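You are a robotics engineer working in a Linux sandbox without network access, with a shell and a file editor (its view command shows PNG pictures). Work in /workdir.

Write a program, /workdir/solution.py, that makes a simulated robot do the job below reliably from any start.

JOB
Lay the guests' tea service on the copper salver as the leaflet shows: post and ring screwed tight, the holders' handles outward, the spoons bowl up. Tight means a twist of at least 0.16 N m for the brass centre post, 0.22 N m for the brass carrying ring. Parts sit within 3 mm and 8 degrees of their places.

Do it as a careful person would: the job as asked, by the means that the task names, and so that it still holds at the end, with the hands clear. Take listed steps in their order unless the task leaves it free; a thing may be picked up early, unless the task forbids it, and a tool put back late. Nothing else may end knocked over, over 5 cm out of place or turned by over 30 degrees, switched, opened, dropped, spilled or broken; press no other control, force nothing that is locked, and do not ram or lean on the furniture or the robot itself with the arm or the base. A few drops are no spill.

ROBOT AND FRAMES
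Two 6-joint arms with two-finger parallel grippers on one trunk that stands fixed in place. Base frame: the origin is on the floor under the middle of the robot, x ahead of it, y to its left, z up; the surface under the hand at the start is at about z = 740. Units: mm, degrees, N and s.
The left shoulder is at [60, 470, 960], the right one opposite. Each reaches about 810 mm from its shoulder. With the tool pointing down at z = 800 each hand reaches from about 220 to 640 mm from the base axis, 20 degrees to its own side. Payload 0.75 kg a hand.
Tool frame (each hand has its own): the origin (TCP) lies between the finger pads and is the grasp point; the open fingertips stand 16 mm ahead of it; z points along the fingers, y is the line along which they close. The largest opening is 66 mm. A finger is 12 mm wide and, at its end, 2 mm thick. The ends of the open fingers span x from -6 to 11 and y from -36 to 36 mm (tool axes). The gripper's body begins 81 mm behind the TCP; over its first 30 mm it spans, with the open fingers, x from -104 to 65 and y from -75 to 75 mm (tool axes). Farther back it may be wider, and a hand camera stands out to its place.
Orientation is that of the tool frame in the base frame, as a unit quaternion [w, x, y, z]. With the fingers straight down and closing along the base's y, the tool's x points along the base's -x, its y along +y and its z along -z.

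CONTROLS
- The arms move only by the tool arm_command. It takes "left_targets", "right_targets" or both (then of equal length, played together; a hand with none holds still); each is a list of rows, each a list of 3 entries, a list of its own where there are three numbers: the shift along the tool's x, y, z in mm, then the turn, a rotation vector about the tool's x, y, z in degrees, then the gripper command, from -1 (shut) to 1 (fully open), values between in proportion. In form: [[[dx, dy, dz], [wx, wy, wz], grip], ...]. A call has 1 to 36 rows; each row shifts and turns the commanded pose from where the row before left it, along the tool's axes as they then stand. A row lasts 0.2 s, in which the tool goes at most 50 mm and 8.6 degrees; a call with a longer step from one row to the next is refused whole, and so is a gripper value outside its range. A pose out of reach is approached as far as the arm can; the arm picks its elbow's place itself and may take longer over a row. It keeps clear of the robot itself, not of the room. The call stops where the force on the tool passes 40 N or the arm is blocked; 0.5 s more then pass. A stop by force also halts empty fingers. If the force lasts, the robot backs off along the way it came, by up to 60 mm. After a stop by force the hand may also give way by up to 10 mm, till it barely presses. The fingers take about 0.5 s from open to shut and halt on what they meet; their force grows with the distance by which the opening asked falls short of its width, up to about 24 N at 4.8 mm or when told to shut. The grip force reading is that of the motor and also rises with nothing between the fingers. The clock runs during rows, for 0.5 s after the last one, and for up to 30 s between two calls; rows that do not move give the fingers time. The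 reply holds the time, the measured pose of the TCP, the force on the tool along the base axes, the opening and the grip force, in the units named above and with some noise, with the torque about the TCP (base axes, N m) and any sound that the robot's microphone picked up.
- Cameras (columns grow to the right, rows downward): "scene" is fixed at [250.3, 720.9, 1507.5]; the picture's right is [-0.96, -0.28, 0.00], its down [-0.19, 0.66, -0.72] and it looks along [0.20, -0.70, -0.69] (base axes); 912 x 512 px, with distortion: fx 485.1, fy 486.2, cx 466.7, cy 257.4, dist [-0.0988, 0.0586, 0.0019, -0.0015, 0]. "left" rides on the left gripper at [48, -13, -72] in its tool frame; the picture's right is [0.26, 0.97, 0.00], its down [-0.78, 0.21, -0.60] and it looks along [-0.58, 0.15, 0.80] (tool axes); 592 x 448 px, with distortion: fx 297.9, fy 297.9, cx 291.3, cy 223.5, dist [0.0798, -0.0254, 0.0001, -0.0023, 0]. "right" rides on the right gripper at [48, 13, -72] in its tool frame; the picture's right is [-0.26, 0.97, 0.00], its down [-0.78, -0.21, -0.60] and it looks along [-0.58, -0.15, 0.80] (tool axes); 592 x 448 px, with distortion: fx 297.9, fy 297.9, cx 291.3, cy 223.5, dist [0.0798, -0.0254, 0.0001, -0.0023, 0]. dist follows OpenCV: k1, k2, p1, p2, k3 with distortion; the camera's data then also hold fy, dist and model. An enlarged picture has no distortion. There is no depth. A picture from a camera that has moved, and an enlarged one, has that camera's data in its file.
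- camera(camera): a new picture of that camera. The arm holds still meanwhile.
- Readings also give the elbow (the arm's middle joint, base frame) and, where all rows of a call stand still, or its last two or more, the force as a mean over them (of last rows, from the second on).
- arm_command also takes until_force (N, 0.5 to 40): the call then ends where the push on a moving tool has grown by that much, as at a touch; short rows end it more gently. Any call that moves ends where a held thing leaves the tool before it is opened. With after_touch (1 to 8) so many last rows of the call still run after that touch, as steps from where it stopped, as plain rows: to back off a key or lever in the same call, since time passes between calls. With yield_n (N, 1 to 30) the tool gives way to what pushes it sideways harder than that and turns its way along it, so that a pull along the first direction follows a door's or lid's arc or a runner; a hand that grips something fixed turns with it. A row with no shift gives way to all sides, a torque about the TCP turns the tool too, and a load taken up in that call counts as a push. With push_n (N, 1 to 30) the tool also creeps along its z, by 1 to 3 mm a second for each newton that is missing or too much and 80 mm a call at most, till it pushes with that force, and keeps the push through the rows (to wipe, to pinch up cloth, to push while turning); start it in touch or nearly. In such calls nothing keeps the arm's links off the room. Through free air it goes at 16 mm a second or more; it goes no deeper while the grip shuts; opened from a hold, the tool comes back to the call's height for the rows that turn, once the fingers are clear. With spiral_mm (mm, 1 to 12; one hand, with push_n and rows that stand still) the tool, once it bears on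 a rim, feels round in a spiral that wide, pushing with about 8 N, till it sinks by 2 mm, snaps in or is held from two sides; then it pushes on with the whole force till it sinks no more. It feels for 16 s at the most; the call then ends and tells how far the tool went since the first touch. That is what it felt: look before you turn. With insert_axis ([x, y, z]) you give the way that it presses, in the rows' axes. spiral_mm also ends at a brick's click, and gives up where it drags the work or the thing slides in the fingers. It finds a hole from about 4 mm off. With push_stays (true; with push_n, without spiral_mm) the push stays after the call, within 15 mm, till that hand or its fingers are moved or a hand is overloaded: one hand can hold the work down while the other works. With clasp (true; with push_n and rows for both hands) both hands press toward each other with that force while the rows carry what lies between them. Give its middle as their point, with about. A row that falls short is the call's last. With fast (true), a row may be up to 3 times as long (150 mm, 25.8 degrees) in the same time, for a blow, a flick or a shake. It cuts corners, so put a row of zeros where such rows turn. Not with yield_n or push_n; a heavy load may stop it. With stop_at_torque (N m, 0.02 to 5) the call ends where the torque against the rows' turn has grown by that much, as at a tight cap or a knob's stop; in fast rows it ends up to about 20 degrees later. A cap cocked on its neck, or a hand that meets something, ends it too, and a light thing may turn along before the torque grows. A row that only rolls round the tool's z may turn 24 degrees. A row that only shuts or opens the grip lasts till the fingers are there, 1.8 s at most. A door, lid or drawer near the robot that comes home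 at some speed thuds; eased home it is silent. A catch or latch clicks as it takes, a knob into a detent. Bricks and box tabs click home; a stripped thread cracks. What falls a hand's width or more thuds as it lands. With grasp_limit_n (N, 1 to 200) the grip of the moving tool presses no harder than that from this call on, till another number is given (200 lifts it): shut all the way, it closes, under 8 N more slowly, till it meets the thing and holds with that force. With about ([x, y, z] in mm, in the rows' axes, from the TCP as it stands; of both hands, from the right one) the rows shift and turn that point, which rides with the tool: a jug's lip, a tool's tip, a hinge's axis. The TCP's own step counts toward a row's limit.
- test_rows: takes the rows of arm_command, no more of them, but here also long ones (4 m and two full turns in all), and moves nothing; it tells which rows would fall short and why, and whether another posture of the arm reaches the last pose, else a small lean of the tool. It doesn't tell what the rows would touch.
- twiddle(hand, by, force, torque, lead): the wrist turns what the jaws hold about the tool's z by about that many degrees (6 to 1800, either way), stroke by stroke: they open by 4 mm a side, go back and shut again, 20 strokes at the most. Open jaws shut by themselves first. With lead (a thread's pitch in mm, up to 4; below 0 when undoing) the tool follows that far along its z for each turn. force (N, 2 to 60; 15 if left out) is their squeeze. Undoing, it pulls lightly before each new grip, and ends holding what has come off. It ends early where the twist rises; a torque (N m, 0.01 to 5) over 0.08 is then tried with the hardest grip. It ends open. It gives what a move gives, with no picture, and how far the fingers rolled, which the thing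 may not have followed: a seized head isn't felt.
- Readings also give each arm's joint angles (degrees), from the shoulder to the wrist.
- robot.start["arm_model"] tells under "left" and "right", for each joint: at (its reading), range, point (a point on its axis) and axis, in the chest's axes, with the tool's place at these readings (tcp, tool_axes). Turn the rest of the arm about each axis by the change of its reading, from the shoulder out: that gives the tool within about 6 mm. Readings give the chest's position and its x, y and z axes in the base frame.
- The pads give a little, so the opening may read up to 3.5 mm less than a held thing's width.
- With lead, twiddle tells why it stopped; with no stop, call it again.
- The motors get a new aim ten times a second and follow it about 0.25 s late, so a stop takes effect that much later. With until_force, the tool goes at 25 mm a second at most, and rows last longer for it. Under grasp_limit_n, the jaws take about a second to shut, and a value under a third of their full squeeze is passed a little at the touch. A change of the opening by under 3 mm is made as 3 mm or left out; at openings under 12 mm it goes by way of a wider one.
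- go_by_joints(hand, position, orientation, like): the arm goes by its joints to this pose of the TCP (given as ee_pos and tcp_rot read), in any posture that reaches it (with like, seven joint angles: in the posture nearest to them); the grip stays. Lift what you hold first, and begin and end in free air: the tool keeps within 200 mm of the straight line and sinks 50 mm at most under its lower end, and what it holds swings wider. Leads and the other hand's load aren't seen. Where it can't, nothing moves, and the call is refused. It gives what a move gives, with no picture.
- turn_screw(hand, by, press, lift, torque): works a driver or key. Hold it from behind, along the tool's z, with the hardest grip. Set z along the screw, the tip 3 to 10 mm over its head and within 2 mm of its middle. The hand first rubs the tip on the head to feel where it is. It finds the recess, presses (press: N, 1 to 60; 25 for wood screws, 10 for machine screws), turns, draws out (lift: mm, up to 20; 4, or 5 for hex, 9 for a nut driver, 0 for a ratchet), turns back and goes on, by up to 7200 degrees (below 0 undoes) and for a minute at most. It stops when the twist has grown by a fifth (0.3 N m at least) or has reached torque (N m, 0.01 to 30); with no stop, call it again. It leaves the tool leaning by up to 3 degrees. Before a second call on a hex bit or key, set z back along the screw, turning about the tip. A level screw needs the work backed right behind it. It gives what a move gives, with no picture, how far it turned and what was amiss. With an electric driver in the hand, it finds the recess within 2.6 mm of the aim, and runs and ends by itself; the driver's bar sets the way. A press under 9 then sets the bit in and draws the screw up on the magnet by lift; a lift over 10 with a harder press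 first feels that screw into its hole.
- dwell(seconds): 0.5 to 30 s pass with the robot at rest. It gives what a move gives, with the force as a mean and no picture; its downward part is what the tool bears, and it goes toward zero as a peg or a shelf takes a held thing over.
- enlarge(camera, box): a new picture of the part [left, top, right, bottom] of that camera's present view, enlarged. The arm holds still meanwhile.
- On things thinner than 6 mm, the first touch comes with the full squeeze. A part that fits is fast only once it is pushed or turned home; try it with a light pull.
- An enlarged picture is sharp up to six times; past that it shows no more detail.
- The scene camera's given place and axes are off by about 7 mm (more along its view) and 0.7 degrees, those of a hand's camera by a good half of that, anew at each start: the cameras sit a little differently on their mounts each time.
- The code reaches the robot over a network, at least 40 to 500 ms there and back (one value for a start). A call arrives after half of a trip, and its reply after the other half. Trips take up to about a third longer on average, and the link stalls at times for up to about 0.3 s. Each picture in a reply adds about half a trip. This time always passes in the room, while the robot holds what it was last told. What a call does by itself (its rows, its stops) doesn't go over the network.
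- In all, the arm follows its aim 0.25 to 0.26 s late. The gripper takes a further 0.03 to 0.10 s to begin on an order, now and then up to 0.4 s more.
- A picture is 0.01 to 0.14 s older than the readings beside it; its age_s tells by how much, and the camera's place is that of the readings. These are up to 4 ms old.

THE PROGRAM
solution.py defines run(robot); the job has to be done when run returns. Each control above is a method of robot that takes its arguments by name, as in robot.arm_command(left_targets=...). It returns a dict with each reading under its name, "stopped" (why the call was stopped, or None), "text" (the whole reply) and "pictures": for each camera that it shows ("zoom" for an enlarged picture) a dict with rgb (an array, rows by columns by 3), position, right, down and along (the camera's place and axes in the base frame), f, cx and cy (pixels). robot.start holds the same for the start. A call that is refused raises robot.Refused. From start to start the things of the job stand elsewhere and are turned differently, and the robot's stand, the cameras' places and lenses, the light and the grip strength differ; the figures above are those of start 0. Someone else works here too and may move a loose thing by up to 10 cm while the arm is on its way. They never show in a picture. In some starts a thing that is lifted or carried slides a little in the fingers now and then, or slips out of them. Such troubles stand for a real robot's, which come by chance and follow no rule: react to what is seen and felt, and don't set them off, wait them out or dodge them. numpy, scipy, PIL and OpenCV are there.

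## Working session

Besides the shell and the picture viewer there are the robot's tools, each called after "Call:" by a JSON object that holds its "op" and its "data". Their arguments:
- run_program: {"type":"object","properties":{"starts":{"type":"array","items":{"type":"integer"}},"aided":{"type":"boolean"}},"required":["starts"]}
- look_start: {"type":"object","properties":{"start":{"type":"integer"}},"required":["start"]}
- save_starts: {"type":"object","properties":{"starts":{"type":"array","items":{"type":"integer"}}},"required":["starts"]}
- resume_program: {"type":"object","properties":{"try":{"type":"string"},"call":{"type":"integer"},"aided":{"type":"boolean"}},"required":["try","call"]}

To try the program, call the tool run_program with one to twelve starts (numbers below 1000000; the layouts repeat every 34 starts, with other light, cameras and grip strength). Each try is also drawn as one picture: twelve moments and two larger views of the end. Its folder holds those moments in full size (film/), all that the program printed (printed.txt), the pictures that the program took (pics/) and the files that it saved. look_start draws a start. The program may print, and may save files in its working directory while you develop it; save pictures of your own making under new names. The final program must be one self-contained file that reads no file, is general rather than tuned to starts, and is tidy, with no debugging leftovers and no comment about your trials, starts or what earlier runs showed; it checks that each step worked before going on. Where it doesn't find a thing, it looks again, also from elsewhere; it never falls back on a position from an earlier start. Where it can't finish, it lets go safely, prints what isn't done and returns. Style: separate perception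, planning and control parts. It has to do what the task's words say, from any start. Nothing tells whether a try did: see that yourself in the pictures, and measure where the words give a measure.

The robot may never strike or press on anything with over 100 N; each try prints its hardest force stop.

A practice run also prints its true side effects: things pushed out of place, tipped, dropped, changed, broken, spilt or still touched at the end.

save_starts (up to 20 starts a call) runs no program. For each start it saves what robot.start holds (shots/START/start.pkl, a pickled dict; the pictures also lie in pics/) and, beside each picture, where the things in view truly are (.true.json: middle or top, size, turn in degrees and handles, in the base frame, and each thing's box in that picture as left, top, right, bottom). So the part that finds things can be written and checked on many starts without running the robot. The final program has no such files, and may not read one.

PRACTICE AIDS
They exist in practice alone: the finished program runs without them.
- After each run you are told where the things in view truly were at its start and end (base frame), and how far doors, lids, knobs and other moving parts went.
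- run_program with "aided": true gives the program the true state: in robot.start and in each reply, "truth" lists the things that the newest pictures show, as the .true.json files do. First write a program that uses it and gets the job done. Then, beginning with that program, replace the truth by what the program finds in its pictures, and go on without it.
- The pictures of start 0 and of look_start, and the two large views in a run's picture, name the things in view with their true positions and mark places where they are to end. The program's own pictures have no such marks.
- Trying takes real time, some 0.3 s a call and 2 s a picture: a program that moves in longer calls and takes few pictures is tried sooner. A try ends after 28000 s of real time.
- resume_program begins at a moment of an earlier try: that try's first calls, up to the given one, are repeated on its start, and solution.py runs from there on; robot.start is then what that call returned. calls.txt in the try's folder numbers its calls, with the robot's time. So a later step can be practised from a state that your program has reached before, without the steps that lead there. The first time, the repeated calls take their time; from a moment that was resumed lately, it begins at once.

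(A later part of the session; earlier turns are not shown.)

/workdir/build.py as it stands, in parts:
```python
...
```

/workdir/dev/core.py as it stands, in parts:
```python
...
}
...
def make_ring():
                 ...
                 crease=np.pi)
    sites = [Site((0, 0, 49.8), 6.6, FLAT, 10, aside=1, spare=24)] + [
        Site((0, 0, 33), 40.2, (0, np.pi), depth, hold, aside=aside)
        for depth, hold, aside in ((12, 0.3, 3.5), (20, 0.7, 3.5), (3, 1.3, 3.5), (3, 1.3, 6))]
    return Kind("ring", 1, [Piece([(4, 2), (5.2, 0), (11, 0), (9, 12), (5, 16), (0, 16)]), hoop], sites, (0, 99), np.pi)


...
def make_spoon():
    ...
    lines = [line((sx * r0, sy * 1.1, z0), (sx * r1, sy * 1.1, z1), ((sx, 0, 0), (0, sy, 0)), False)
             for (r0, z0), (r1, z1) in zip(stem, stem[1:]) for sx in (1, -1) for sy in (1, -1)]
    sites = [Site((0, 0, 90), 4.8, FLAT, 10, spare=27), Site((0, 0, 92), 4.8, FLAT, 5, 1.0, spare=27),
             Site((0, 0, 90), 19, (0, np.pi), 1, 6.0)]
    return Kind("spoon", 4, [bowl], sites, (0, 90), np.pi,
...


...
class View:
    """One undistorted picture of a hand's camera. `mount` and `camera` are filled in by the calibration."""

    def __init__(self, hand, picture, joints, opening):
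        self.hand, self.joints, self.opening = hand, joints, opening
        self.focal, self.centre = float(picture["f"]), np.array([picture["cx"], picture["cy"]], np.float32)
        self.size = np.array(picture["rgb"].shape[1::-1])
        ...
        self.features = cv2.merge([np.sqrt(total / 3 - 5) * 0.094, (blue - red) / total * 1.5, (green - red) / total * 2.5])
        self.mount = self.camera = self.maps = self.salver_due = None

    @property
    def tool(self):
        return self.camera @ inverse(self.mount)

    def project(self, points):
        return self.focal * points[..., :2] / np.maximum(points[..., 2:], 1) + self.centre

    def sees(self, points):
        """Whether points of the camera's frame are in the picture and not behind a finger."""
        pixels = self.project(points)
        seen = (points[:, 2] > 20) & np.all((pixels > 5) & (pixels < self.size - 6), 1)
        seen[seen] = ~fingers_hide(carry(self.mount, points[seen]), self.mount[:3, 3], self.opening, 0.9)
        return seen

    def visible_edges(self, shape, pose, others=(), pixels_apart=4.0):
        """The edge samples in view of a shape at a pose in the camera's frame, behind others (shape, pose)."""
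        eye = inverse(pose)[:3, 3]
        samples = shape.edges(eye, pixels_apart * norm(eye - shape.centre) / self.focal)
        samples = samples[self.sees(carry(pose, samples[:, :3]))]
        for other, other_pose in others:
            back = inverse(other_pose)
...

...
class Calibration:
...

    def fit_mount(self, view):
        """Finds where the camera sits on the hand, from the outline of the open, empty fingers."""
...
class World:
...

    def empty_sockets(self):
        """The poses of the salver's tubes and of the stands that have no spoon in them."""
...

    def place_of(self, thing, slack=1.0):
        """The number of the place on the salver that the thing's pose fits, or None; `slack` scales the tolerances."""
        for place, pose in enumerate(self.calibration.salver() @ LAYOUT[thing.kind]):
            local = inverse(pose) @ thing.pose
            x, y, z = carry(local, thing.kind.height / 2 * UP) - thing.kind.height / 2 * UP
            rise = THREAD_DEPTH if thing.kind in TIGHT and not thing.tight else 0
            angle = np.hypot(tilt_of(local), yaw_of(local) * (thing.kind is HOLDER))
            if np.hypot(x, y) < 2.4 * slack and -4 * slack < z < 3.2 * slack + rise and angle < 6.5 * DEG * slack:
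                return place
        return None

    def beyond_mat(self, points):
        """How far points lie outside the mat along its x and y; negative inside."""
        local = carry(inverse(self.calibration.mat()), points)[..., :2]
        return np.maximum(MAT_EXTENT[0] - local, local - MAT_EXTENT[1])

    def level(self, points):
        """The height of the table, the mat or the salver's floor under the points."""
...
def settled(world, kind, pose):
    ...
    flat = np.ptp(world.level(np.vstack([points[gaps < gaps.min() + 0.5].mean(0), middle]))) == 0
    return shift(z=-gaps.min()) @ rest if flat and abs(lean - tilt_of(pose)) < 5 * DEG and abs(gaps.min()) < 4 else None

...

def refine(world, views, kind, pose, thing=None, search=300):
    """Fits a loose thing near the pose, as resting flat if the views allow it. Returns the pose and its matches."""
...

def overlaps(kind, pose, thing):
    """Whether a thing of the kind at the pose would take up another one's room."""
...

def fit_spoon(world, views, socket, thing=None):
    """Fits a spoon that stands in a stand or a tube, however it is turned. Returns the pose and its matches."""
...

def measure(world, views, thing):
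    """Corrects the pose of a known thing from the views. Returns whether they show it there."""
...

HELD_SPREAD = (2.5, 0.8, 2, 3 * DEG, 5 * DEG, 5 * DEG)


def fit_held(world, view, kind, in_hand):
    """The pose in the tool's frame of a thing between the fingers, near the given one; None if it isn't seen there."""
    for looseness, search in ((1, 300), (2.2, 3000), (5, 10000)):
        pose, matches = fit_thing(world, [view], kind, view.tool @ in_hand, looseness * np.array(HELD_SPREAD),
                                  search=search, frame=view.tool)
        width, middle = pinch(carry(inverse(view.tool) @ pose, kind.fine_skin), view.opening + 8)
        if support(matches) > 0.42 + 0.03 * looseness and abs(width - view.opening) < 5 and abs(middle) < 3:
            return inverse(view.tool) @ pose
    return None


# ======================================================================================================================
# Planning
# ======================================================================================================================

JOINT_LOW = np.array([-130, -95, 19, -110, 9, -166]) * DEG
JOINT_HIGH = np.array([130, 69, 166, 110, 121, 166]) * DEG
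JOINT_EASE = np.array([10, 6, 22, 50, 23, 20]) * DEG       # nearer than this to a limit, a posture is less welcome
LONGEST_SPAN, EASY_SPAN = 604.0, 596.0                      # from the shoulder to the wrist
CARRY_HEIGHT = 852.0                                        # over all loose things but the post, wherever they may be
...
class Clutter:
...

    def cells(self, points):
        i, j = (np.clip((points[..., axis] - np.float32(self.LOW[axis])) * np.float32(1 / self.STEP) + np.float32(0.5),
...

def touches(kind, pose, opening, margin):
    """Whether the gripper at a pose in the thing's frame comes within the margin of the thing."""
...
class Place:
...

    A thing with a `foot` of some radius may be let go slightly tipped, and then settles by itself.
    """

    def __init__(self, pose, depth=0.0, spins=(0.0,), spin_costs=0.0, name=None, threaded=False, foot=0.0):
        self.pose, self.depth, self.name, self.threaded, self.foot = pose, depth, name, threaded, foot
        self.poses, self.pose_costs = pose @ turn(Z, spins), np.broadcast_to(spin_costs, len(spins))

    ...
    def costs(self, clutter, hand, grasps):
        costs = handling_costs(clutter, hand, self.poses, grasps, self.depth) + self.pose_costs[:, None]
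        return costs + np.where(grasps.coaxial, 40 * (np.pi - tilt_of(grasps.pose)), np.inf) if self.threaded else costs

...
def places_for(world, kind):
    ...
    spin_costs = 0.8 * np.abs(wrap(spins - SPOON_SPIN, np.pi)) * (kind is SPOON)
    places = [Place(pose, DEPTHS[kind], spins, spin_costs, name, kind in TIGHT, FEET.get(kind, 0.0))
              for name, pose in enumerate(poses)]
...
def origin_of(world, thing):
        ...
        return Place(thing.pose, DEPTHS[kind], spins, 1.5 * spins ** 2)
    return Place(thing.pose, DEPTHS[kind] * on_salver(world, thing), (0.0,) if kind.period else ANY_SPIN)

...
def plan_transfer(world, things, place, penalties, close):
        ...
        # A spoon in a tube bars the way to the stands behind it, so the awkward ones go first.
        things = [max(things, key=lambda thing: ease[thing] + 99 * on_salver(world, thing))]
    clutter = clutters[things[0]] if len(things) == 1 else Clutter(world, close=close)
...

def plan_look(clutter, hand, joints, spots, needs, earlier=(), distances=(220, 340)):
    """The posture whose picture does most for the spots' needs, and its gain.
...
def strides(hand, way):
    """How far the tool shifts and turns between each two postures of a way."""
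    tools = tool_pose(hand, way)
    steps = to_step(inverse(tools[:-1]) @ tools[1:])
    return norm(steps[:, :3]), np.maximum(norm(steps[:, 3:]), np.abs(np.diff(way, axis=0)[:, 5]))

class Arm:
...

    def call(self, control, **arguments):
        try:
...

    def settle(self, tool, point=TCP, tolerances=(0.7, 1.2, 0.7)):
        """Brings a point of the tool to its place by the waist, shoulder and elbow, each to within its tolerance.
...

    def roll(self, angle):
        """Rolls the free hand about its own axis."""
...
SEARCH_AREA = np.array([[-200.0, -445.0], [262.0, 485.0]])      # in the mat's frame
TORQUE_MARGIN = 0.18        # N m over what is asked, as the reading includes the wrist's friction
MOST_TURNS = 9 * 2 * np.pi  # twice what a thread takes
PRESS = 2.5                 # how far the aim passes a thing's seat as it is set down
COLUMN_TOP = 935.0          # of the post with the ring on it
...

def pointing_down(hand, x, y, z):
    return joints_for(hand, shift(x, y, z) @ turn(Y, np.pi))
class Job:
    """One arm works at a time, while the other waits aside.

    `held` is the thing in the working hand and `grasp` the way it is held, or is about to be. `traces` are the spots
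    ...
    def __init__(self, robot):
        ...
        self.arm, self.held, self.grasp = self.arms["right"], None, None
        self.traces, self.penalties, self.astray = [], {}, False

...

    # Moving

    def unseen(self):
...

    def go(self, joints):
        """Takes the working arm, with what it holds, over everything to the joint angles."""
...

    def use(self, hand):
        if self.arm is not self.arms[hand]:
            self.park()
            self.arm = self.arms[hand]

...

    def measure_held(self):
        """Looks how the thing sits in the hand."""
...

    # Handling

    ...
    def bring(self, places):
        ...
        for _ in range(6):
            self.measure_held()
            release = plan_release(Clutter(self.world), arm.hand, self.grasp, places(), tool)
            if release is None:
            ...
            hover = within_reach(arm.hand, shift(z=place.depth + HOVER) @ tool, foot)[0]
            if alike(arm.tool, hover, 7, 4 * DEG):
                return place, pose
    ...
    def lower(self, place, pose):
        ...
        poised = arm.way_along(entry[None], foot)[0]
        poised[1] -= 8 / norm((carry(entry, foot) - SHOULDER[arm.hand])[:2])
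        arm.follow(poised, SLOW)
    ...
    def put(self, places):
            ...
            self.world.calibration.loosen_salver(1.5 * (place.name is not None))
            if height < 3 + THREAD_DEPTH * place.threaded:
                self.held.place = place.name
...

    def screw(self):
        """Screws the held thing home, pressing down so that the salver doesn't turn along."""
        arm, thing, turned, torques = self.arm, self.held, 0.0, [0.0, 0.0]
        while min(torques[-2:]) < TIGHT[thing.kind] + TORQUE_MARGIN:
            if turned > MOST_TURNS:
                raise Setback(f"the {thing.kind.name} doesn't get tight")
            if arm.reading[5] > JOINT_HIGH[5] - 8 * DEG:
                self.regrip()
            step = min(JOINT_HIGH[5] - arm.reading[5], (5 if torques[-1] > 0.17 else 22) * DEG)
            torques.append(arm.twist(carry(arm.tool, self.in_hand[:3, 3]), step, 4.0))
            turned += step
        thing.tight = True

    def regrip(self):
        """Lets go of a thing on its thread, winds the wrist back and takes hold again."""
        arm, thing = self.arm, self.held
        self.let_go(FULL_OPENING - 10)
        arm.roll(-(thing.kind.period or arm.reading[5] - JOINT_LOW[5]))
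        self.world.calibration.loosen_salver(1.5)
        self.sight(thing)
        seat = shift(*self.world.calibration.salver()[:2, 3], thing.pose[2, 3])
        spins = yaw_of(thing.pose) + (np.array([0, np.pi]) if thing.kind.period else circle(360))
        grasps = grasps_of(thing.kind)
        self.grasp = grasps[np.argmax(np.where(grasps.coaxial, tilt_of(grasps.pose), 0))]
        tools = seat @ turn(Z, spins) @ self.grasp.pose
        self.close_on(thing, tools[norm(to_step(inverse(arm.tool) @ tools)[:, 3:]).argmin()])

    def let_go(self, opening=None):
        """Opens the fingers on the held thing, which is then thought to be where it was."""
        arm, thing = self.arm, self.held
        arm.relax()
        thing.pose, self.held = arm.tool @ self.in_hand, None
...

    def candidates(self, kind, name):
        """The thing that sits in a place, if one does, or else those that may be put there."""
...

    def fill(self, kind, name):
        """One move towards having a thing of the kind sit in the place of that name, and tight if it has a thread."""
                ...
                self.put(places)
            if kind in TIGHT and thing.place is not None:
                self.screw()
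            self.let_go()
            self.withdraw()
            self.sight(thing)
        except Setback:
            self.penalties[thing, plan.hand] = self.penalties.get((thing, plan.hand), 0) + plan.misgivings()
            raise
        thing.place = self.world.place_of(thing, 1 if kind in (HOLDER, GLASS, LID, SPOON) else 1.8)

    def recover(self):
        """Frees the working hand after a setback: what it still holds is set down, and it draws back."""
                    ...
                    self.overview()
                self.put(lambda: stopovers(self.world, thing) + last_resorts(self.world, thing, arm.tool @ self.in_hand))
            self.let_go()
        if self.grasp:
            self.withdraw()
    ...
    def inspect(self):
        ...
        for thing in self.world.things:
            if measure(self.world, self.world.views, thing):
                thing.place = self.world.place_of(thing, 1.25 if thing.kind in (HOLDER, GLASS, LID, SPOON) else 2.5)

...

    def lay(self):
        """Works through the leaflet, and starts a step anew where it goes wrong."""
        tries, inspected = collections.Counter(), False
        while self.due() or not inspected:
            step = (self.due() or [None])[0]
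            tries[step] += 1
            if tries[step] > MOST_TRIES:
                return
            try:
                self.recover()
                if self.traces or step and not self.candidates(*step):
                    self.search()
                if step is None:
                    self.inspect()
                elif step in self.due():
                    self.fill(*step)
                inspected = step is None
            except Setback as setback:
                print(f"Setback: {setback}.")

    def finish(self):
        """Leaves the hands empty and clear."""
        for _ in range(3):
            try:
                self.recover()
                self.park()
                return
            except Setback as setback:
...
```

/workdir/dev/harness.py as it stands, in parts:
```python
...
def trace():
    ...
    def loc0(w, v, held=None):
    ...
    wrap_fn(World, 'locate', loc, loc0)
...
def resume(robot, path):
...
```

```bash
cd /workdir; cp -r src src_027; python3 - <<'E'
import re
def sub(path, old, new, count=1):
    s=open(path).read()
    assert s.count(old)>=1, (path, old)
    assert count!=1 or s.count(old)==1, (path, old, s.count(old))
    open(path,'w').write(s.replace(old,new))
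open('/workdir/dev/ed.py','w').write('''
def sub(path, old, new):
    path = '/workdir/src/' + {p[0]: p for p in __import__('os').listdir('/workdir/src')}[path] if len(path) == 1 else path
    s = open(path).read()
    assert s.count(old) == 1, (path, old, s.count(old))
    open(path, 'w').write(s.replace(old, new))
def block(path, start, end, new):
    """replace from the start marker up to (not including) the end marker"""
    path = '/workdir/src/' + {p[0]: p for p in __import__('os').listdir('/workdir/src')}[path] if len(path) == 1 else path
    s = open(path).read()
    assert s.count(start) == 1, (path, start, s.count(start))
    a = s.index(start); b = s.index(end, a + len(start)) if end else len(s)
    open(path, 'w').write(s[:a] + new + s[b:])
''')
E
cd dev; python3 - <<'E'
from ed import *
# models
sub('b','(5.2, 0), (11, 0), (9, 12), (5, 16)','(5.2, 0), (10.55, 0), (8.7, 12), (5, 16)')
sub('b','Site((0, 0, 49.8), 6.6, FLAT, 10, aside=1, spare=24)','Site((0, 0, 49.8), 6.6, FLAT, 8, aside=1, spare=24)')
sub('b','''for sx in (1, -1) for sy in (1, -1)]
    sites = [Site((0, 0, 90), 4.8''','''for sx in (1, -1) for sy in (1, -1)]
    lines += [line((-3.5, sy * 1.1, 0), (3.5, sy * 1.1, 0), (-UP, (0, sy, 0)), False) for sy in (1, -1)]
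    sites = [Site((0, 0, 90), 4.8''')
# perception
sub('c','''    """One undistorted picture of a hand's camera. `mount` and `camera` are filled in by the calibration."""
''','''    """One undistorted picture of a hand's camera. `mount` and `camera` are filled in by the calibration.

    `beside` tells of the other hand, where that is in the picture: its name, its tool's pose and its opening.
    """
''')
sub('c','self.mount = self.camera = self.maps = self.salver_due = None','self.mount = self.camera = self.maps = self.salver_due = self.beside = None')
sub('c','''        """Whether points of the camera's frame are in the picture and not behind a finger."""''','''        """Whether points of the camera's frame are in the picture and not behind a finger or the other hand."""''')
sub('c','''self.mount[:3, 3], self.opening, 0.9)
        return seen
''','''self.mount[:3, 3], self.opening, 0.9)
        if self.beside:
            hand, tool, opening = self.beside
            back = inverse(tool) @ self.camera
            behind, eye = carry(back, points[seen]), back[:3, 3]
            seen[seen] = ~(fingers_hide(behind, eye, opening, 2) | GRIPPER_BODY[hand].hides(behind, eye, 4))
        return seen
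''')
block('c','    def place_of(self','    def beyond_mat','''    def place_of(self, thing, slack=1.0):
        """The number of the place on the salver that the thing's pose fits, or None; `slack` scales the tolerances.

        A thing on the stud, on the pin or in a tube is guided by that, so it only has to be about there.
        """
        kind = thing.kind
        slack *= 1 if kind in (HOLDER, GLASS, LID) else 2
        waist, rise = (20 if kind is SPOON else kind.height / 2) * UP, THREAD_DEPTH * (kind in TIGHT and not thing.tight)
        for place, pose in enumerate(self.calibration.salver() @ LAYOUT[kind]):
            local = inverse(pose) @ thing.pose
            x, y, z = carry(local, waist) - waist
            angle = np.hypot(tilt_of(local), yaw_of(local) * (kind is HOLDER))
            if np.hypot(x, y) < 2.4 * slack and -4 * slack < z < 3.2 * slack + rise and angle < 6.5 * DEG * slack:
                return place
        return None

''')
sub('c','''< 5 * DEG and abs(gaps.min()) < 4 else None''','''< 5 * DEG and -9 < gaps.min() < 4 else None''')
block('c','def refine(world','def overlaps','''def handle_found(world, views, pose, thing=None):
    """The pose of an upright holder, turned to where the views show its handle.

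    That of a known holder stays about where it was, unless a view plainly shows that it isn't there.
    """
    spins = wrap(circle(72))
    responses = np.array([view.response(HANDLE_EDGES, inverse(view.camera) @ pose @ turn(Z, spins)) for view in views])
    if thing:
        near = np.abs(spins) < 21 * DEG
        plain = [len(view.shown(HANDLE_EDGES, inverse(view.camera) @ pose, world.occluders(view, thing))) > 0.7 * len(HANDLE_EDGES)
                 for view in views]
        if not any(plain):
            return pose
        responses = responses[plain]
        if responses[:, near].max() > 0.25:
            responses[:, ~near] = -1
    return pose @ turn(Z, spins[responses.sum(0).argmax()])


def refine(world, views, kind, pose, thing=None):
    """Fits a loose thing near the pose, as resting flat if the views allow it. Returns the pose and its matches."""
    merits = {view: view.sees(carry(inverse(view.camera) @ pose, kind.skin[::10])).mean()
              * (1 - norm(view.camera[:3, 3] - pose[:3, 3]) / 600) for view in views}
    views = sorted((view for view in views if merits[view] > max(0.08, 0.5 * max(merits.values()))), key=merits.get)[-3:]
    if not views:
        return pose, np.zeros((1, 2))
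    if kind is HOLDER and tilt_of(pose) < 40 * DEG and not thing:
        pose = handle_found(world, views, pose)
    pose, matches = fit_thing(world, views, kind, pose, LOOSE_SPREAD, thing, 300)
    rest = settled(world, kind, pose)
    if rest is not None:
        rest = handle_found(world, views, rest, thing) if kind is HOLDER and tilt_of(rest) < DEG else rest
        sunk, (rest, rest_matches) = rest[2, 3] > pose[2, 3] + 2, fit_thing(world, views, kind, rest, RESTING_SPREAD, thing)
        if support(rest_matches) > support(matches) - (0.15 if sunk else 0.06):
            return rest, rest_matches
    return pose, matches


''')
sub('c','''        samples = shape.edges(eye, pixels_apart * norm(eye - shape.centre) / self.focal)
        samples = samples[self.sees(carry(pose, samples[:, :3]))]
''','''        return self.shown(shape.edges(eye, pixels_apart * norm(eye - shape.centre) / self.focal), pose, others)

    def shown(self, samples, pose, others):
        samples = samples[self.sees(carry(pose, samples[:, :3]))]
''')
block('c','def fit_spoon(world','def measure(world','''def fit_spoon(world, views, pose, thing=None):
    """Fits a spoon that stands in a stand or a tube near the pose, however it leans. Returns the pose and its matches."""
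    socket = min(world.sockets(), key=lambda socket: norm(socket[:2, 3] - pose[:2, 3]))
    if norm(socket[:2, 3] - pose[:2, 3]) > 12:
        return pose, np.zeros((1, 2))
    fits = []
    for spins in [[yaw_of(pose)]] * bool(thing) + [circle(24)[:12]]:
        lean, heading, spin = grid(np.array([0, 4 * DEG]), circle(6), spins)
        poses = shift(*socket[:3, 3]) @ turn(Z, heading) @ turn(X, lean) @ turn(Z, spin - heading)
        fits.append(fit_thing(world, views, SPOON, poses[evidence(views, SPOON, poses).argmax()],
                              (0.8, 0.8, 0.5, 2.5 * DEG, 2.5 * DEG, 10 * DEG), thing, 300, shift(*socket[:3, 3] + 20 * UP)))
    return fits[-1] if support(fits[-1][1]) > support(fits[0][1]) + 0.1 else fits[0]


def fit_seated(world, views, kind, pose, thing=None):
    """Fits a thing that stands near the pose, in or on another one. Returns its pose and the matches."""
    if kind is SPOON:
        return fit_spoon(world, views, pose, thing)
    if kind is HOLDER:
        pose = handle_found(world, views, pose, thing)
    elif kind.period and not thing:
        spun = pose @ turn(Z, circle(72)[:36])
        pose = spun[evidence(views, kind, spun).argmax()]
    return fit_thing(world, views, kind, pose, (2, 2, 3, 3 * DEG, 3 * DEG, 6 * DEG), thing, 300)


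''')
block('c','    def empty_sockets(self)','    def place_of','''    def sockets(self):
        """The poses of the salver's tubes and of the stands."""
        return np.vstack([self.calibration.salver() @ TUBES, self.calibration.mat() @ STANDS])

    def empty_sockets(self):
        return [pose for pose in self.sockets() if all(norm(spoon.pose[:2, 3] - pose[:2, 3]) > 12 or tilt_of(spoon.pose) > 20 * DEG
                                                       for spoon in self.of_kind(SPOON))]

''')
block('c','HELD_SPREAD = ',None,'''HELD_SPREAD = (2.5, 0.8, 2, 3 * DEG, 5 * DEG, 5 * DEG)
EDGE_ON_SPREAD = (0.2, 0.8, 0.2, 3 * DEG, 0.1 * DEG, 2 * DEG)       # a hand's own camera can't tell how a spoon swings


def fit_held(world, views, kind, in_hand):
    """The pose in the tool's frame of a thing between the fingers, near the given one; None if it isn't seen there.

    The first of the views is that of the hand itself.
    """
    tool, opening = views[0].tool, views[0].opening
    spread = np.array(EDGE_ON_SPREAD if kind is SPOON and len(views) == 1 else HELD_SPREAD)
    for looseness, search in ((1, 300), (2.2, 3000), (5, 10000)):
        pose, matches = fit_thing(world, views, kind, tool @ in_hand, looseness * spread, search=search, frame=tool)
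        width, middle = pinch(carry(inverse(tool) @ pose, kind.fine_skin), opening + 8)
        if min(support(matches), support(matches[-1])) > 0.42 + 0.03 * looseness and abs(width - opening) < 5 and abs(middle) < 3:
            return inverse(tool) @ pose
    return None
''')
E
grep -n "refine(\|fit_spoon(\|fit_seated(" ../src/*.py
```

```text
../src/c_perception.py:506:def refine(world, views, kind, pose, thing=None):
../src/c_perception.py:578:        pose, matches = refine(world, views, kind, pose)
../src/c_perception.py:589:def fit_spoon(world, views, pose, thing=None):
../src/c_perception.py:603:def fit_seated(world, views, kind, pose, thing=None):
../src/c_perception.py:606:        return fit_spoon(world, views, pose, thing)
../src/c_perception.py:618:        pose, matches = fit_seated(world, views, thing.kind, thing.pose, thing)
../src/c_perception.py:620:        pose, matches = refine(world, views, thing.kind, thing.pose, thing)
../src/c_perception.py:655:            pose, matches = fit_seated(world, world.views, kind, seat)
```

```bash
cd /workdir/dev; python3 - <<'E'
from ed import *
sub('d','[-130, -95, 19, -110, 9, -166]','[-130, -95, 24, -110, 9, -166]')
sub('d','LONGEST_SPAN, EASY_SPAN = 604.0, 596.0','LONGEST_SPAN, EASY_SPAN = 600.0, 592.0')
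sub('d','''    def cells(self, points):''','''    def keep_off(self, hand, joints, distance):
        """Adds an arm, with all that lies under it and so far about it."""
        frames, taken = joint_frames(hand, joints), np.zeros(self.SIZE, np.uint8)
        corners = np.array([(frames[i][1::-1, 3] - self.LOW[::-1]) / self.STEP for i in (2, 3, 6)], np.int32)
        cv2.polylines(taken, [corners], False, 1, int(2 * distance / self.STEP))
        self.maps = [np.where(taken.ravel(), np.float32(np.inf), heights) for heights in self.maps]
        return self

    def cells(self, points):''')
block('d','''    @property
    def coaxial''','def touches','''    @property
    def runout(self):
        """How far the thing is from turning true when the wrist rolls; infinite for a hoop that is held edge to edge."""
        point, along = self.pose[..., :3, 3], self.pose[..., :3, 2]
        return np.where(self.width < 30, norm(point[..., :2] + 4 * along[..., :2]) + 60 * (np.pi - tilt_of(self.pose)), np.inf)

    @property
    def coaxial(self):
        return self.runout < 2


''')
sub('d','''    A thing with a `foot` of some radius may be let go slightly tipped, and then settles by itself.
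    """

    def __init__(self, pose, depth=0.0, spins=(0.0,), spin_costs=0.0, name=None, threaded=False, foot=0.0):
        self.pose, self.depth, self.name, self.threaded, self.foot = pose, depth, name, threaded, foot
''','''    A thing with a `foot` of some radius may be let go slightly tipped, and then settles by itself. On a thread,
    `skew_cost` is that of a grasp that won't do for screwing.
    """

    def __init__(self, pose, depth=0.0, spins=(0.0,), spin_costs=0.0, name=None, skew_cost=0.0, foot=0.0):
        self.pose, self.depth, self.name, self.skew_cost, self.foot = pose, depth, name, skew_cost, foot
''')
sub('d','''        return costs + np.where(grasps.coaxial, 40 * (np.pi - tilt_of(grasps.pose)), np.inf) if self.threaded else costs''',
'''        return costs + np.where(grasps.coaxial, 0, self.skew_cost)''')
sub('d','Place(pose, DEPTHS[kind], spins, spin_costs, name, kind in TIGHT, FEET.get(kind, 0.0))','Place(pose, DEPTHS[kind], spins, spin_costs, name, 2.5 * (kind in TIGHT), FEET.get(kind, 0.0))')
sub('d','''    return Place(thing.pose, DEPTHS[kind] * on_salver(world, thing), (0.0,) if kind.period else ANY_SPIN)''',
'''    return Place(thing.pose, DEPTHS[kind] * on_salver(world, thing), (0.0,) if kind.period else ANY_SPIN,
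                 skew_cost=0 if thing.place is None else np.inf)''')
block('d','def plan_look(',None,'''def viewpoints(clutter, hand, targets, slants, distances):
    """Random poses of a hand's camera from which it looks at the targets, with their postures; only those that are free."""
    azimuth, spin, slant, distance = RANDOM.uniform(*np.array([(0, 2 * np.pi), (0, 2 * np.pi), slants, distances]).T,
                                                    (len(targets), 4)).T
    cameras = (shift(*targets.T) @ turn(Z, azimuth) @ turn(Y, np.pi + slant) @ turn(Z, spin) @ shift(z=-distance)
               @ turn(X, -20 * DEG))
    postures = joints_for(hand, cameras @ inverse(CAMERA_MOUNT[hand]))
    live = np.flatnonzero(strain(postures) < 0.5)[:600]
    live = live[np.minimum(*clutter.room(hand, postures[live], FULL_OPENING)) == len(clutter.MARGINS)]
    return cameras[live], postures[live]


def plan_look(clutter, hand, joints, spots, needs, earlier):
    """The posture whose picture does most for the spots' needs, and its gain.

    It keeps away from the places of the earlier views' cameras.
    """
    targets = spots[RANDOM.choice(len(spots), 5000, p=needs / needs.sum())]
    cameras, postures = viewpoints(clutter, hand, targets, (0, 0.8), (220, 340))
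    if not len(cameras):
        return None, 0.0
    gains = coverage(hand, cameras, spots) @ needs
    merits = gains * (1 - 0.05 * np.abs(postures - joints).max(1))
    for view in earlier:
        merits *= np.clip(norm(cameras[:, :3, 3] - view.camera[:3, 3]) / 120, 0.3, 1)
    return postures[merits.argmax()], gains[merits.argmax()]


def plan_watch(world, clutter, hand, joints, pose):
    """The posture from which a hand's camera best shows the flat of a spoon's handle at a pose; None if there is none."""
    handle = carry(pose, np.linspace(0, 50, 8)[:, None] * UP)
    cameras, postures = viewpoints(clutter, hand, np.tile(handle[0], (10000, 1)), (0.6, 1.05), (260, 460))
    rays = cameras[:, :3, 3] - handle[0]
    merits = np.abs(rays @ pose[:3, 1]) / norm(rays) ** 2 * (1 - 0.1 * np.abs(postures - joints).max(1))
    tried = np.argsort(-merits)[::4]
    for i in tried:
        merits[i] *= 1.1 - np.any([shape.hides(carry(inverse(at), handle), carry(inverse(at), cameras[i, :3, 3]))
                                   for shape, at in world.bodies()], 0).mean()
    return postures[tried[merits[tried].argmax()]] if len(tried) else None


PULL, PULL_OPENING = 38.0, 40.0
EASY_DISTANCE = 556.0       # from a shoulder to where its hand works upright over the post


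def plan_pull(world):
    """How to slide the salver nearer by one of its tubes: the hand, the tool's pose and the shift; None if needless."""
    salver = world.calibration.salver()
    hand, other = sorted(SIDE, key=lambda hand: norm((salver[:3, 3] - SHOULDER[hand])[:2]))
    if norm((salver[:3, 3] - SHOULDER[hand])[:2]) < EASY_DISTANCE or norm((salver - world.calibration.mat())[:2, 3]) > 11:
        return None
    pulls = carry(turn(Z, circle(36)), [PULL, 0, 0])
    ends = (salver[:3, 3] + pulls)[:, :2]
    room = cKDTree(np.vstack([carry(thing.pose, thing.kind.hull)[:, :2] for thing in world.things])).query(ends)[0]
    pull = pulls[np.argmin(norm(ends - SHOULDER[hand][:2]) + 0.35 * norm(ends - SHOULDER[other][:2])
                           + 10 * np.maximum(SALVER_RADIUS + 12 - room, 0))]
    tube = max(salver @ TUBES, key=lambda tube: tube[:3, 3] @ pull)
    tools = tube @ turn(Z, circle(12)) @ turn(Y, np.pi) @ shift(-3, 0, -29)
    joints = joints_for(hand, tools)
    tools, joints = tools[np.isfinite(strain(joints))], joints[np.isfinite(strain(joints))]
    costs = strain(joints) + Clutter(world).cost(hand, joints, np.full(len(joints), PULL_OPENING))
    return (hand, tools[costs.argmin()], pull) if np.isfinite(costs).any() else None
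''')
sub('c','''    def fit_mount(self, view):''','''    def push_salver(self, motion):
        self.state[35:37] += (motion @ self.mat()[:3, :3])[:2]
        self.loosen_salver(norm(motion) / 4)

    def fit_mount(self, view):''')

# control
sub('e','''    """How far the tool shifts and turns between each two postures of a way."""''','''    """How far the tool shifts between each two postures of a way, and how far it or any joint turns."""''')
sub('e','np.abs(np.diff(way, axis=0)[:, 5]))','np.abs(np.diff(way, axis=0)).max(1))')
block('e','    def settle(self','    def roll(self','''    def shortfall(self, tool, point, outward_tolerance):
        """The changes of waist, shoulder and elbow that bring a point of the tool to its place, and what each is worth.

        Their worths are the shifts sideways, in height and outward; the elbow stays if its own is within the tolerance.
        """
        change = (self.way_along(tool[None], point, np.inf)[0] - self.joints)[:3]
        waist, shoulder, elbow = jacobian(self.hand, self.joints, carry(self.tool, point))[:3, :3].T
        levers = norm(np.array([waist, shoulder, elbow - shoulder * elbow[2] / shoulder[2]]))
        if abs(change[2]) * levers[2] < outward_tolerance:
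            change[1:] = change[1] + change[2] * elbow[2] / shoulder[2], 0
        return change, np.abs(change) * levers

    def settle(self, tool, point=TCP, tolerances=(0.7, 1.2, 0.7)):
        """Brings a point of the tool to its place, to within the tolerances sideways, in height and outward.

        For the last bit the shoulder moves on its own, as it shakes the other joints loose.
        """
        urge, asked = np.ones(6), np.zeros(6)
        for _ in range(8):
            change, worths = self.shortfall(tool, point, tolerances[2])
            due = worths > tolerances
            if not due.any():
                return
            half_band = self.aim_for(self.reading, 1) - self.aim_for(self.reading)
            urge[:3] += np.clip(0.5 * change * np.sign(asked[:3]) / half_band[:3], -0.2, 0.2)
            asked[:3] = change * ([0, 1, 0] if due[1] and abs(change[2]) < 0.6 * DEG else due)
            self.follow(self.joints + asked, SLOW, urge=urge)

    def dip(self, tool, point, beyond):
        """Lowers a point of the tool onto its place, and `beyond` it, by the shoulder alone, which is the truest way."""
        self.settle(tool, point, (0.35, np.inf, 0.4))
        goal = self.joints
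        goal[1] += self.shortfall(tool, point, np.inf)[0][1] + beyond / self.lever
        self.follow(goal, SLOW, pressing=True)

    def twist(self, posture, angle, force):
        """Rolls the hand on, while the arm keeps a posture and presses down with about that force. Returns the torque."""
        aim = self.aim_for(posture, np.eye(6)[1])
        aim[1] += self.SAG[1] * force * self.lever / 1000
        aim[5] = self.aim[5] + angle
        self.send([aim])
        return self.readings["torque"][2]

''')
sub('e','''    def call(self, control''','''    @property
    def lever(self):
        """How far out from the shoulder the tool is."""
        return norm((self.tool[:3, 3] - SHOULDER[self.hand])[:2])

    def call(self, control''')

# job
sub('f','''TORQUE_MARGIN = 0.18        # N m over what is asked, as the reading includes the wrist's friction
MOST_TURNS = 9 * 2 * np.pi  # twice what a thread takes
''','''SNUG = 0.13                 # N m; a thing that turns freely reads less than this, with the wrist's friction
MOST_STROKES = 24           # twice what a thread takes
''')
sub('f','''def pointing_down(''','''def tight_enough(torques, wanted):
    """Whether the torques read so far make sure of the wanted one: the last three by far, or several as the fingers slip."""
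    last = np.sort(torques[-7:])
    return len(last) == 7 and (np.mean(torques[-3:]) > wanted + 0.11 or last[0] > SNUG and last[-3:].mean() > wanted + 0.07)


def pointing_down(''')
sub('f','''    """One arm works at a time, while the other waits aside.
''','''    """One arm works at a time, while the idle one waits aside or is out `watching`.
''')
sub('f','self.traces, self.penalties, self.astray = [], {}, False','self.traces, self.penalties, self.astray, self.watching = [], {}, False, False')
sub('f','''    # Moving
''','''    @property
    def idle(self):
        return next(arm for arm in self.arms.values() if arm is not self.arm)

    # Moving
''')
block('f','    def go(self, joints)','    def use(self','''    def go(self, joints, arm=None):
        """Takes an arm over everything to the joint angles; unless another is given, the working one with its load."""
        arm, clutter, load = arm or self.arm, Clutter(self.world), np.zeros((0, 3))
        if arm is self.idle:
            clutter.keep_off(self.arm.hand, self.arm.joints, 110)
        elif self.watching:
            self.park(self.idle)
        if arm is self.arm and self.held:
            load = carry(self.in_hand, self.held.kind.skin)
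        legs = plan_route(clutter, arm.hand, arm.joints, joints, max(arm.gap, arm.opening), load,
                          max(CARRY_HEIGHT, self.unseen() + 15))
        if legs is None:
            raise Setback(f"the {arm.hand} arm finds no free way")
        arm.trim, self.watching = np.eye(4), arm is self.idle
        for leg, speed in zip(legs, (BRISK, BRISK, STEADY)):
            if np.ptp(leg, axis=0).max() > 0.3 * DEG:
                arm.follow(leg, speed)

    def park(self, arm):
        self.go(pointing_down(arm.hand, 300, 600 * SIDE[arm.hand], 1060), arm)
        self.watching = False

''')
sub('f','''            self.park()
            self.arm = self.arms[hand]''','''            self.park(self.arm)
            self.arm = self.arms[hand]''')
sub('f','''                self.park()
                return''','''                self.park(self.arm)
                return''')
block('f','    def measure_held(self)','    # Handling','''    def watch(self):
        """The idle hand's views of the held spoon: one if it finds a place to look from, else none."""
        arm, idle = self.arm, self.idle
        if not self.watching:
            clutter = Clutter(self.world, unseen=self.unseen()).keep_off(arm.hand, arm.joints, 160)
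            joints = plan_watch(self.world, clutter, idle.hand, idle.joints, arm.tool @ self.in_hand)
            if joints is None:
                return []
            self.go(joints, idle)
        view = idle.picture()
        view.beside = arm.hand, arm.tool, arm.gap
        return [view] if self.world.locate(view) else []

    def measure_held(self, closely):
        """Looks how the thing sits in the hand. A close look at a spoon, which its own camera sees edge on, takes both."""
        kind = self.held.kind
        views = self.watch() if closely and kind is SPOON and self.arm.gap > 1 else []
        in_hand = fit_held(self.world, [self.look()] + views, kind, self.in_hand) if self.arm.gap > 1 else None
        if in_hand is not None:
            self.grasp = self.grasp.shifted_to(inverse(in_hand))
        elif not max(self.grasp.width - 5, 1) < self.arm.gap < self.grasp.width + 2:
            raise Setback(f"the {kind.name} isn't between the fingers")

''')
sub('f','''            self.measure_held()
''','''            arrived = tool is not None
            self.measure_held(arrived)
''')
sub('f','''            if alike(arm.tool, hover, 7, 4 * DEG):''','''            if arrived and alike(arm.tool, hover, 7, 4 * DEG):''')
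sub('f','''        poised[1] -= 8 / norm((carry(entry, foot) - SHOULDER[arm.hand])[:2])''','''        poised[1] -= 8 / arm.lever''')
sub('f','THREAD_DEPTH * place.threaded','THREAD_DEPTH * (place.skew_cost > 0)')
block('f','    def screw(self)','    def let_go(self','''    def screw(self):
        """Screws the held thing home stroke by stroke, pressing down so that the salver doesn't turn along."""
        arm, thing, torques = self.arm, self.held, [0.0]
        for _ in range(MOST_STROKES):
            posture, runout = arm.reading, self.grasp.runout
            end = min(posture[5] + (2 * np.arcsin(3.5 / runout) if runout > 3.5 else np.inf), JOINT_HIGH[5])
            while arm.reading[5] < end - 6 * DEG and arm.gap > self.grasp.width - 4:
                snug = max(torques[-2:]) > SNUG
                torques.append(arm.twist(posture, min(end - arm.reading[5], (5 if snug else 22) * DEG), 9 if snug else 4))
                thing.tight = tight_enough(torques, TIGHT[thing.kind])
                if thing.tight:
                    return
            self.regrip()
        raise Setback(f"the {thing.kind.name} doesn't get tight")

    def regrip(self):
        """Lets go of a thing on its thread, winds the wrist back and takes hold again."""
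        arm, thing = self.arm, self.held
        self.let_go(FULL_OPENING - 10)
        room = arm.reading[5] - JOINT_LOW[5]
        arm.roll(-(room - room % thing.kind.period if thing.kind.period else room))
        self.world.calibration.loosen_salver(1.5)
        self.sight(thing)
        seat = self.world.calibration.salver() @ LAYOUT[thing.kind][0]
        seat = shift(*seat[:3, 3] + UP * np.clip(thing.pose[2, 3] - seat[2, 3], 0, THREAD_DEPTH))
        spins = yaw_of(thing.pose) + (np.array([0, np.pi]) if thing.kind.period else circle(360))
        self.grasp = grasps_of(thing.kind)[grasps_of(thing.kind).runout.argmin()]
        tools = seat @ turn(Z, spins) @ self.grasp.pose
        self.close_on(thing, tools[norm(to_step(inverse(arm.tool) @ tools)[:, 3:]).argmin()])

''')
block('f','    def candidates(self','    def fill(self','''    def leave(self):
        """Lets go of the held thing, draws back, and looks where it has come to sit."""
        thing = self.held
        self.let_go()
        self.withdraw()
        self.sight(thing)
        thing.place = self.world.place_of(thing)

    def draw_salver(self):
        """Slides the salver a little nearer, if the arms could hardly work over its middle."""
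        plan = plan_pull(self.world)
        if plan is None:
            return
        hand, tool, pull = plan
        self.use(hand)
        arm, self.arm.opening = self.arm, PULL_OPENING
        self.go(self.reach(tool @ shift(z=-45)))
        self.look()
        arm.slide(tool, SLOW)
        arm.settle(tool, tolerances=(1.5, 1.5, 1.5))
        start = arm.tool
        try:
            arm.set_opening(0)
            arm.slide(shift(*pull) @ start, SLOW)
        finally:
            self.world.calibration.push_salver((arm.tool - start)[:3, 3])
            self.world.views.clear()
            arm.relax()
            arm.set_opening(PULL_OPENING)
        arm.slide(arm.tool @ shift(z=-45))
        self.look()

    def candidates(self, kind, name):
        """The thing that sits in a place, if one does, or else those that may be put there: first what is in the way."""
        seated, loose = self.world.at_place(kind, name), [thing for thing in self.world.of_kind(kind) if thing.place is None]
        return [seated] if seated else [thing for thing in loose if on_salver(self.world, thing)] or loose

''')
sub('f','''            if kind in TIGHT and thing.place is not None:
                self.screw()
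            self.let_go()
            self.withdraw()
            self.sight(thing)
        except Setback:''','''            if kind in TIGHT and thing.place is not None and plan.grasp.coaxial:
                self.screw()
            self.leave()
            if thing.place is None and plan.via is None:
                raise Setback(f"the {kind.name} doesn't sit in its place")
        except Setback:''')
sub('f','''            raise
        thing.place = self.world.place_of(thing, 1 if kind in (HOLDER, GLASS, LID, SPOON) else 1.8)
''','''            raise
''')
sub('f','''arm.tool @ self.in_hand))
            self.let_go()
''','''arm.tool @ self.in_hand))
            self.leave()
''')
sub('f','self.world.place_of(thing, 1.25 if thing.kind in (HOLDER, GLASS, LID, SPOON) else 2.5)','self.world.place_of(thing, 1.25)')
sub('f','''            if measure(self.world, self.world.views, thing):
                thing.place''','''            if on_salver(self.world, thing) and measure(self.world, self.world.views, thing):
                thing.place''')
block('f','    def lay(self)','    def finish(self)','''    def lay(self):
        """Works through the leaflet, and starts a step anew where it goes wrong.

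        The salver is inspected before the holders are filled, and at the end.
        """
        tries, unchecked = collections.Counter(), None
        while self.due() or unchecked:
            kind, name = (self.due() or [(None, None)])[0]
            tries[kind, name] += 1
            if tries[kind, name] > MOST_TRIES:
                return
            try:
                self.recover()
                if self.traces or kind and not self.candidates(kind, name):
                    self.search()
                if kind is None or kind is GLASS and unchecked is HOLDER:
                    self.inspect()
                    unchecked = None
                elif (kind, name) in self.due():
                    if kind is POST and not any(on_salver(self.world, thing) for thing in self.world.things):
                        self.draw_salver()
                    unchecked = kind
                    self.fill(kind, name)
            except Setback as setback:
                print(f"Setback: {setback}.")

''')
sub('d','''max(things, key=lambda thing: ease[thing] + 99 * on_salver(world, thing))]''','''max(things, key=ease.get)]''')
# harness
h='/workdir/dev/harness.py'
sub(h,"lambda r, w, v, kind, ih: log('  held', kind.name, *(('change', sstr(r @ inverse(ih)).round(1), 'foot', r[:3, 3].round(1), pstr(v.tool @ r)) if r is not None else ('NOT SEEN',)), 'sup', round(support(last['m']), 2), last['m'].round().tolist(), 'gap', v.opening))",
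"lambda r, w, v, kind, ih: log('  held', kind.name, *(('change', sstr(r @ inverse(ih)).round(1), 'foot', r[:3, 3].round(1), 'dfoot', (r - ih)[:3, 3].round(1), pstr(v[0].tool @ r)) if r is not None else ('NOT SEEN',)), 'sup', round(support(last['m']), 2), last['m'].round().tolist(), 'gap', v[0].opening))")
sub(h,"v.opening, v.focal, v.centre), f'look_","v.opening, v.focal, v.centre, v.beside), f'look_")
sub(h,"lambda r, arm, ax, ang, p: log('   twist', round(ang / DEG), r,","lambda r, arm, ax, ang, p: log('   twist', round(ang / DEG), p, r,")
sub(h,"""    wrap_fn(Job, 'lower',""","""    wrap_fn(Job, 'close_on', lambda r, job, t, tool: t.kind in TIGHT and log('  runout', job.grasp.runout.round(1), job.grasp.pose[:3, 3]))
    wrap_fn(Job, 'inspect', None, lambda job: (checkpoint(job), log('FILL inspect')))
    wrap_fn(None, 'plan_pull', lambda r, w: log('plan pull', r and (r[0], r[1][:3, 3], r[2])))
    wrap_fn(None, 'plan_watch', lambda r, w, c, h, j, p: log('plan watch', r is not None and (tool_pose(h, r) @ CAMERA_MOUNT[h])[:3, 3] - p[:3, 3], p[:3, 1]))
    wrap_fn(Job, 'lower',""")
sub(h,"job, _ = load(path, robot)\n","job, _ = load(path, robot); job.watching = getattr(job, 'watching', False)\n")
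sub('/workdir/dev/rp.py',"cal,things,held,hand,joints,opening,f,c=load(f'{d}/look_{n}.pkl')","cal,things,held,hand,joints,opening,f,c,*bs=load(f'{d}/look_{n}.pkl')")
sub('/workdir/dev/rp.py',"v.rgb=rgb; v.call=n","v.rgb=rgb; v.call=n; v.beside=bs[0] if bs else None")
E
cd ..; python3 build.py dev; cat dev/t3.py; cat dev/show.py; ls runs/027_start4/*.pkl | grep state; ls runs/027_start2/*.pkl | grep state | tr '\n' ' '
```

```text
# offline planning feasibility from truth layouts
from dbg import *
import os; os.chdir('/workdir'); from lay import truth
def world_of(i,ringlie=None):
    T=truth(i); w=World(); c=[t for t in T if 'salver' in t['name']][0]['centre']; w.calibration.state[32:34]=c[:2]; M=w.calibration.mat(); rng=np.random.default_rng(i)
    for t in T:
        n=t['name'].split()[-1]; k={'holder':HOLDER,'glass':GLASS,'lid':LID,'dish':DISH}.get(n)
        if k is None: continue
        yaw=t['yaw']*DEG; R=turn(Z,yaw)
        if t['tilt']>60: R=turn(Z,yaw+np.pi/2*(1 if i%2 else -1))@turn(X,t['tilt']*DEG)
        elif t['tilt']>3:
            d=carry(inverse(M),np.array(t['centre'],float)); out=np.array([-1.,0,0]) if d[0]<-135 else np.array([0,np.sign(d[1]),0])
            R=turned_about(np.zeros(3),np.cross(UP,out)*t['tilt']*DEG)@R
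        P=shift(*(np.array(t['centre'])-carry(R,k.shape.centre)))@R
        w.things.append(Thing(k,P))
    w.things+=[Thing(LID,M@shift(139,-318)) for _ in range(4-len(w.of_kind(LID)))]
    w.things+=[Thing(SPOON,s@turn(Z,np.pi/2)) for s in M@STANDS]+[Thing(POST,M@shift(73,-205))]
    if i%2: R=stood(RING,turn(Z,[rng.uniform(0,6.3)])@turn(X,99*DEG),carry(M,[[-4,-190.,0]]),np.array([MAT_Z]))[0,0]
    else: R=M@shift(-4,-205)@turn(Z,rng.uniform(0,3))
    w.things.append(Thing(RING,R)); return w
if __name__=='__main__':
  for k in KINDS: t=time.time(); print(k.name,len(grasps_of(k).width),round(time.time()-t,1),end='; ')
  print()
  for i in map(int,sys.argv[1:]):
    w=world_of(i); o=f'{i} {w.calibration.state[32:34]}: '; t0=time.time()
    for k in KINDS:
        o+=' |'+k.name[:3]
        for n in [p.name for p in places_for(w,k)]:
            for att in range(4):
                pl=[p for p in places_for(w,k) if p.name==n][0]
                th=[t for t in w.of_kind(k) if t.place is None]; P=plan_transfer(w,th,pl,{},np.inf) or plan_transfer(w,th,pl,{},CLOSE_COST)
                if P is None: o+=f' {n}:NONE'; break
                gi,tool=plan_grip(w,P,0); g=grasps_of(k)[gi]; cl=Clutter(w,P.thing)
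                r=plan_release(cl,P.hand,g,[P.via or pl]); P.thing.pose=r[1]
                a=joints_for(P.hand,within_reach(P.hand,shift(z=50)@tool)[0]); b=joints_for(P.hand,within_reach(P.hand,shift(z=r[0].depth+HOVER)@r[1]@g.pose)[0])
                rt=plan_route(cl,P.hand,a,b,g.width,carry(inverse(g.pose),k.skin))
                o+=f" {n}{P.hand[0].upper()}{'~' if P.via else ''}{P.cost:.1f}(w{g.width:.0f},{180-tilt_of(g.pose)/DEG:.0f}°)"+('' if rt else 'NOROUTE')
                if P.via is None: P.thing.place=n; break
    print(o,round(time.time()-t0),'s',flush=True)
from rp import *
r=sys.argv[1]; ims=[]; k=float(os.environ.get('K',1.3))
for n in sys.argv[2:]:
    w,v,held=look(r,int(n)); items=world_items(w)
    if held:
        ih=fit_held(w,v,*held); items.append((held[0].shape,v.tool@(held[1] if ih is None else ih),(0,0,255) if ih is None else (0,255,255)))
    im=overlay(v,v.rgb,[] if os.environ.get('RAW') else items,k); cv2.putText(im,n,(5,25),0,.9,(0,0,255),2); ims.append(im)
montage(ims,'/workdir/v/m.png',int(os.environ.get('C',2)))
runs/027_start4/state_108.pkl
runs/027_start4/state_270.pkl
runs/027_start4/state_306.pkl
runs/027_start4/state_327.pkl
runs/027_start4/state_80.pkl
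runs/027_start2/state_1022.pkl runs/027_start2/state_1057.pkl runs/027_start2/state_1089.pkl runs/027_start2/state_1113.pkl runs/027_start2/state_1140.pkl runs/027_start2/state_1178.pkl runs/027_start2/state_1208.pkl runs/027_start2/state_1245.pkl runs/027_start2/state_1279.pkl runs/027_start2/state_1311.pkl runs/027_start2/state_1327.pkl runs/027_start2/state_1579.pkl runs/027_start2/state_1683.pkl runs/027_start2/state_1722.pkl runs/027_start2/state_1823.pkl runs/027_start2/state_1927.pkl runs/027_start2/state_1943.pkl runs/027_start2/state_195.pkl runs/027_start2/state_1957.pkl runs/027_start2/state_219.pkl runs/027_start2/state_250.pkl runs/027_start2/state_282.pkl runs/027_start2/state_307.pkl runs/027_start2/state_37.pkl runs/027_start2/state_519.pkl runs/027_start2/state_552.pkl runs/027_start2/state_587.pkl runs/027_start2/state_637.pkl runs/027_start2/state_64.pkl runs/027_start2/state_686.pkl runs/027_start2/state_753.pkl runs/027_start2/state_799.pkl runs/027_start2/state_823.pkl runs/027_start2/state_835.pkl runs/027_start2/state_861.pkl runs/027_start2/state_916.pkl runs/027_start2/state_955.pkl runs/027_start2/state_994.pkl 
```

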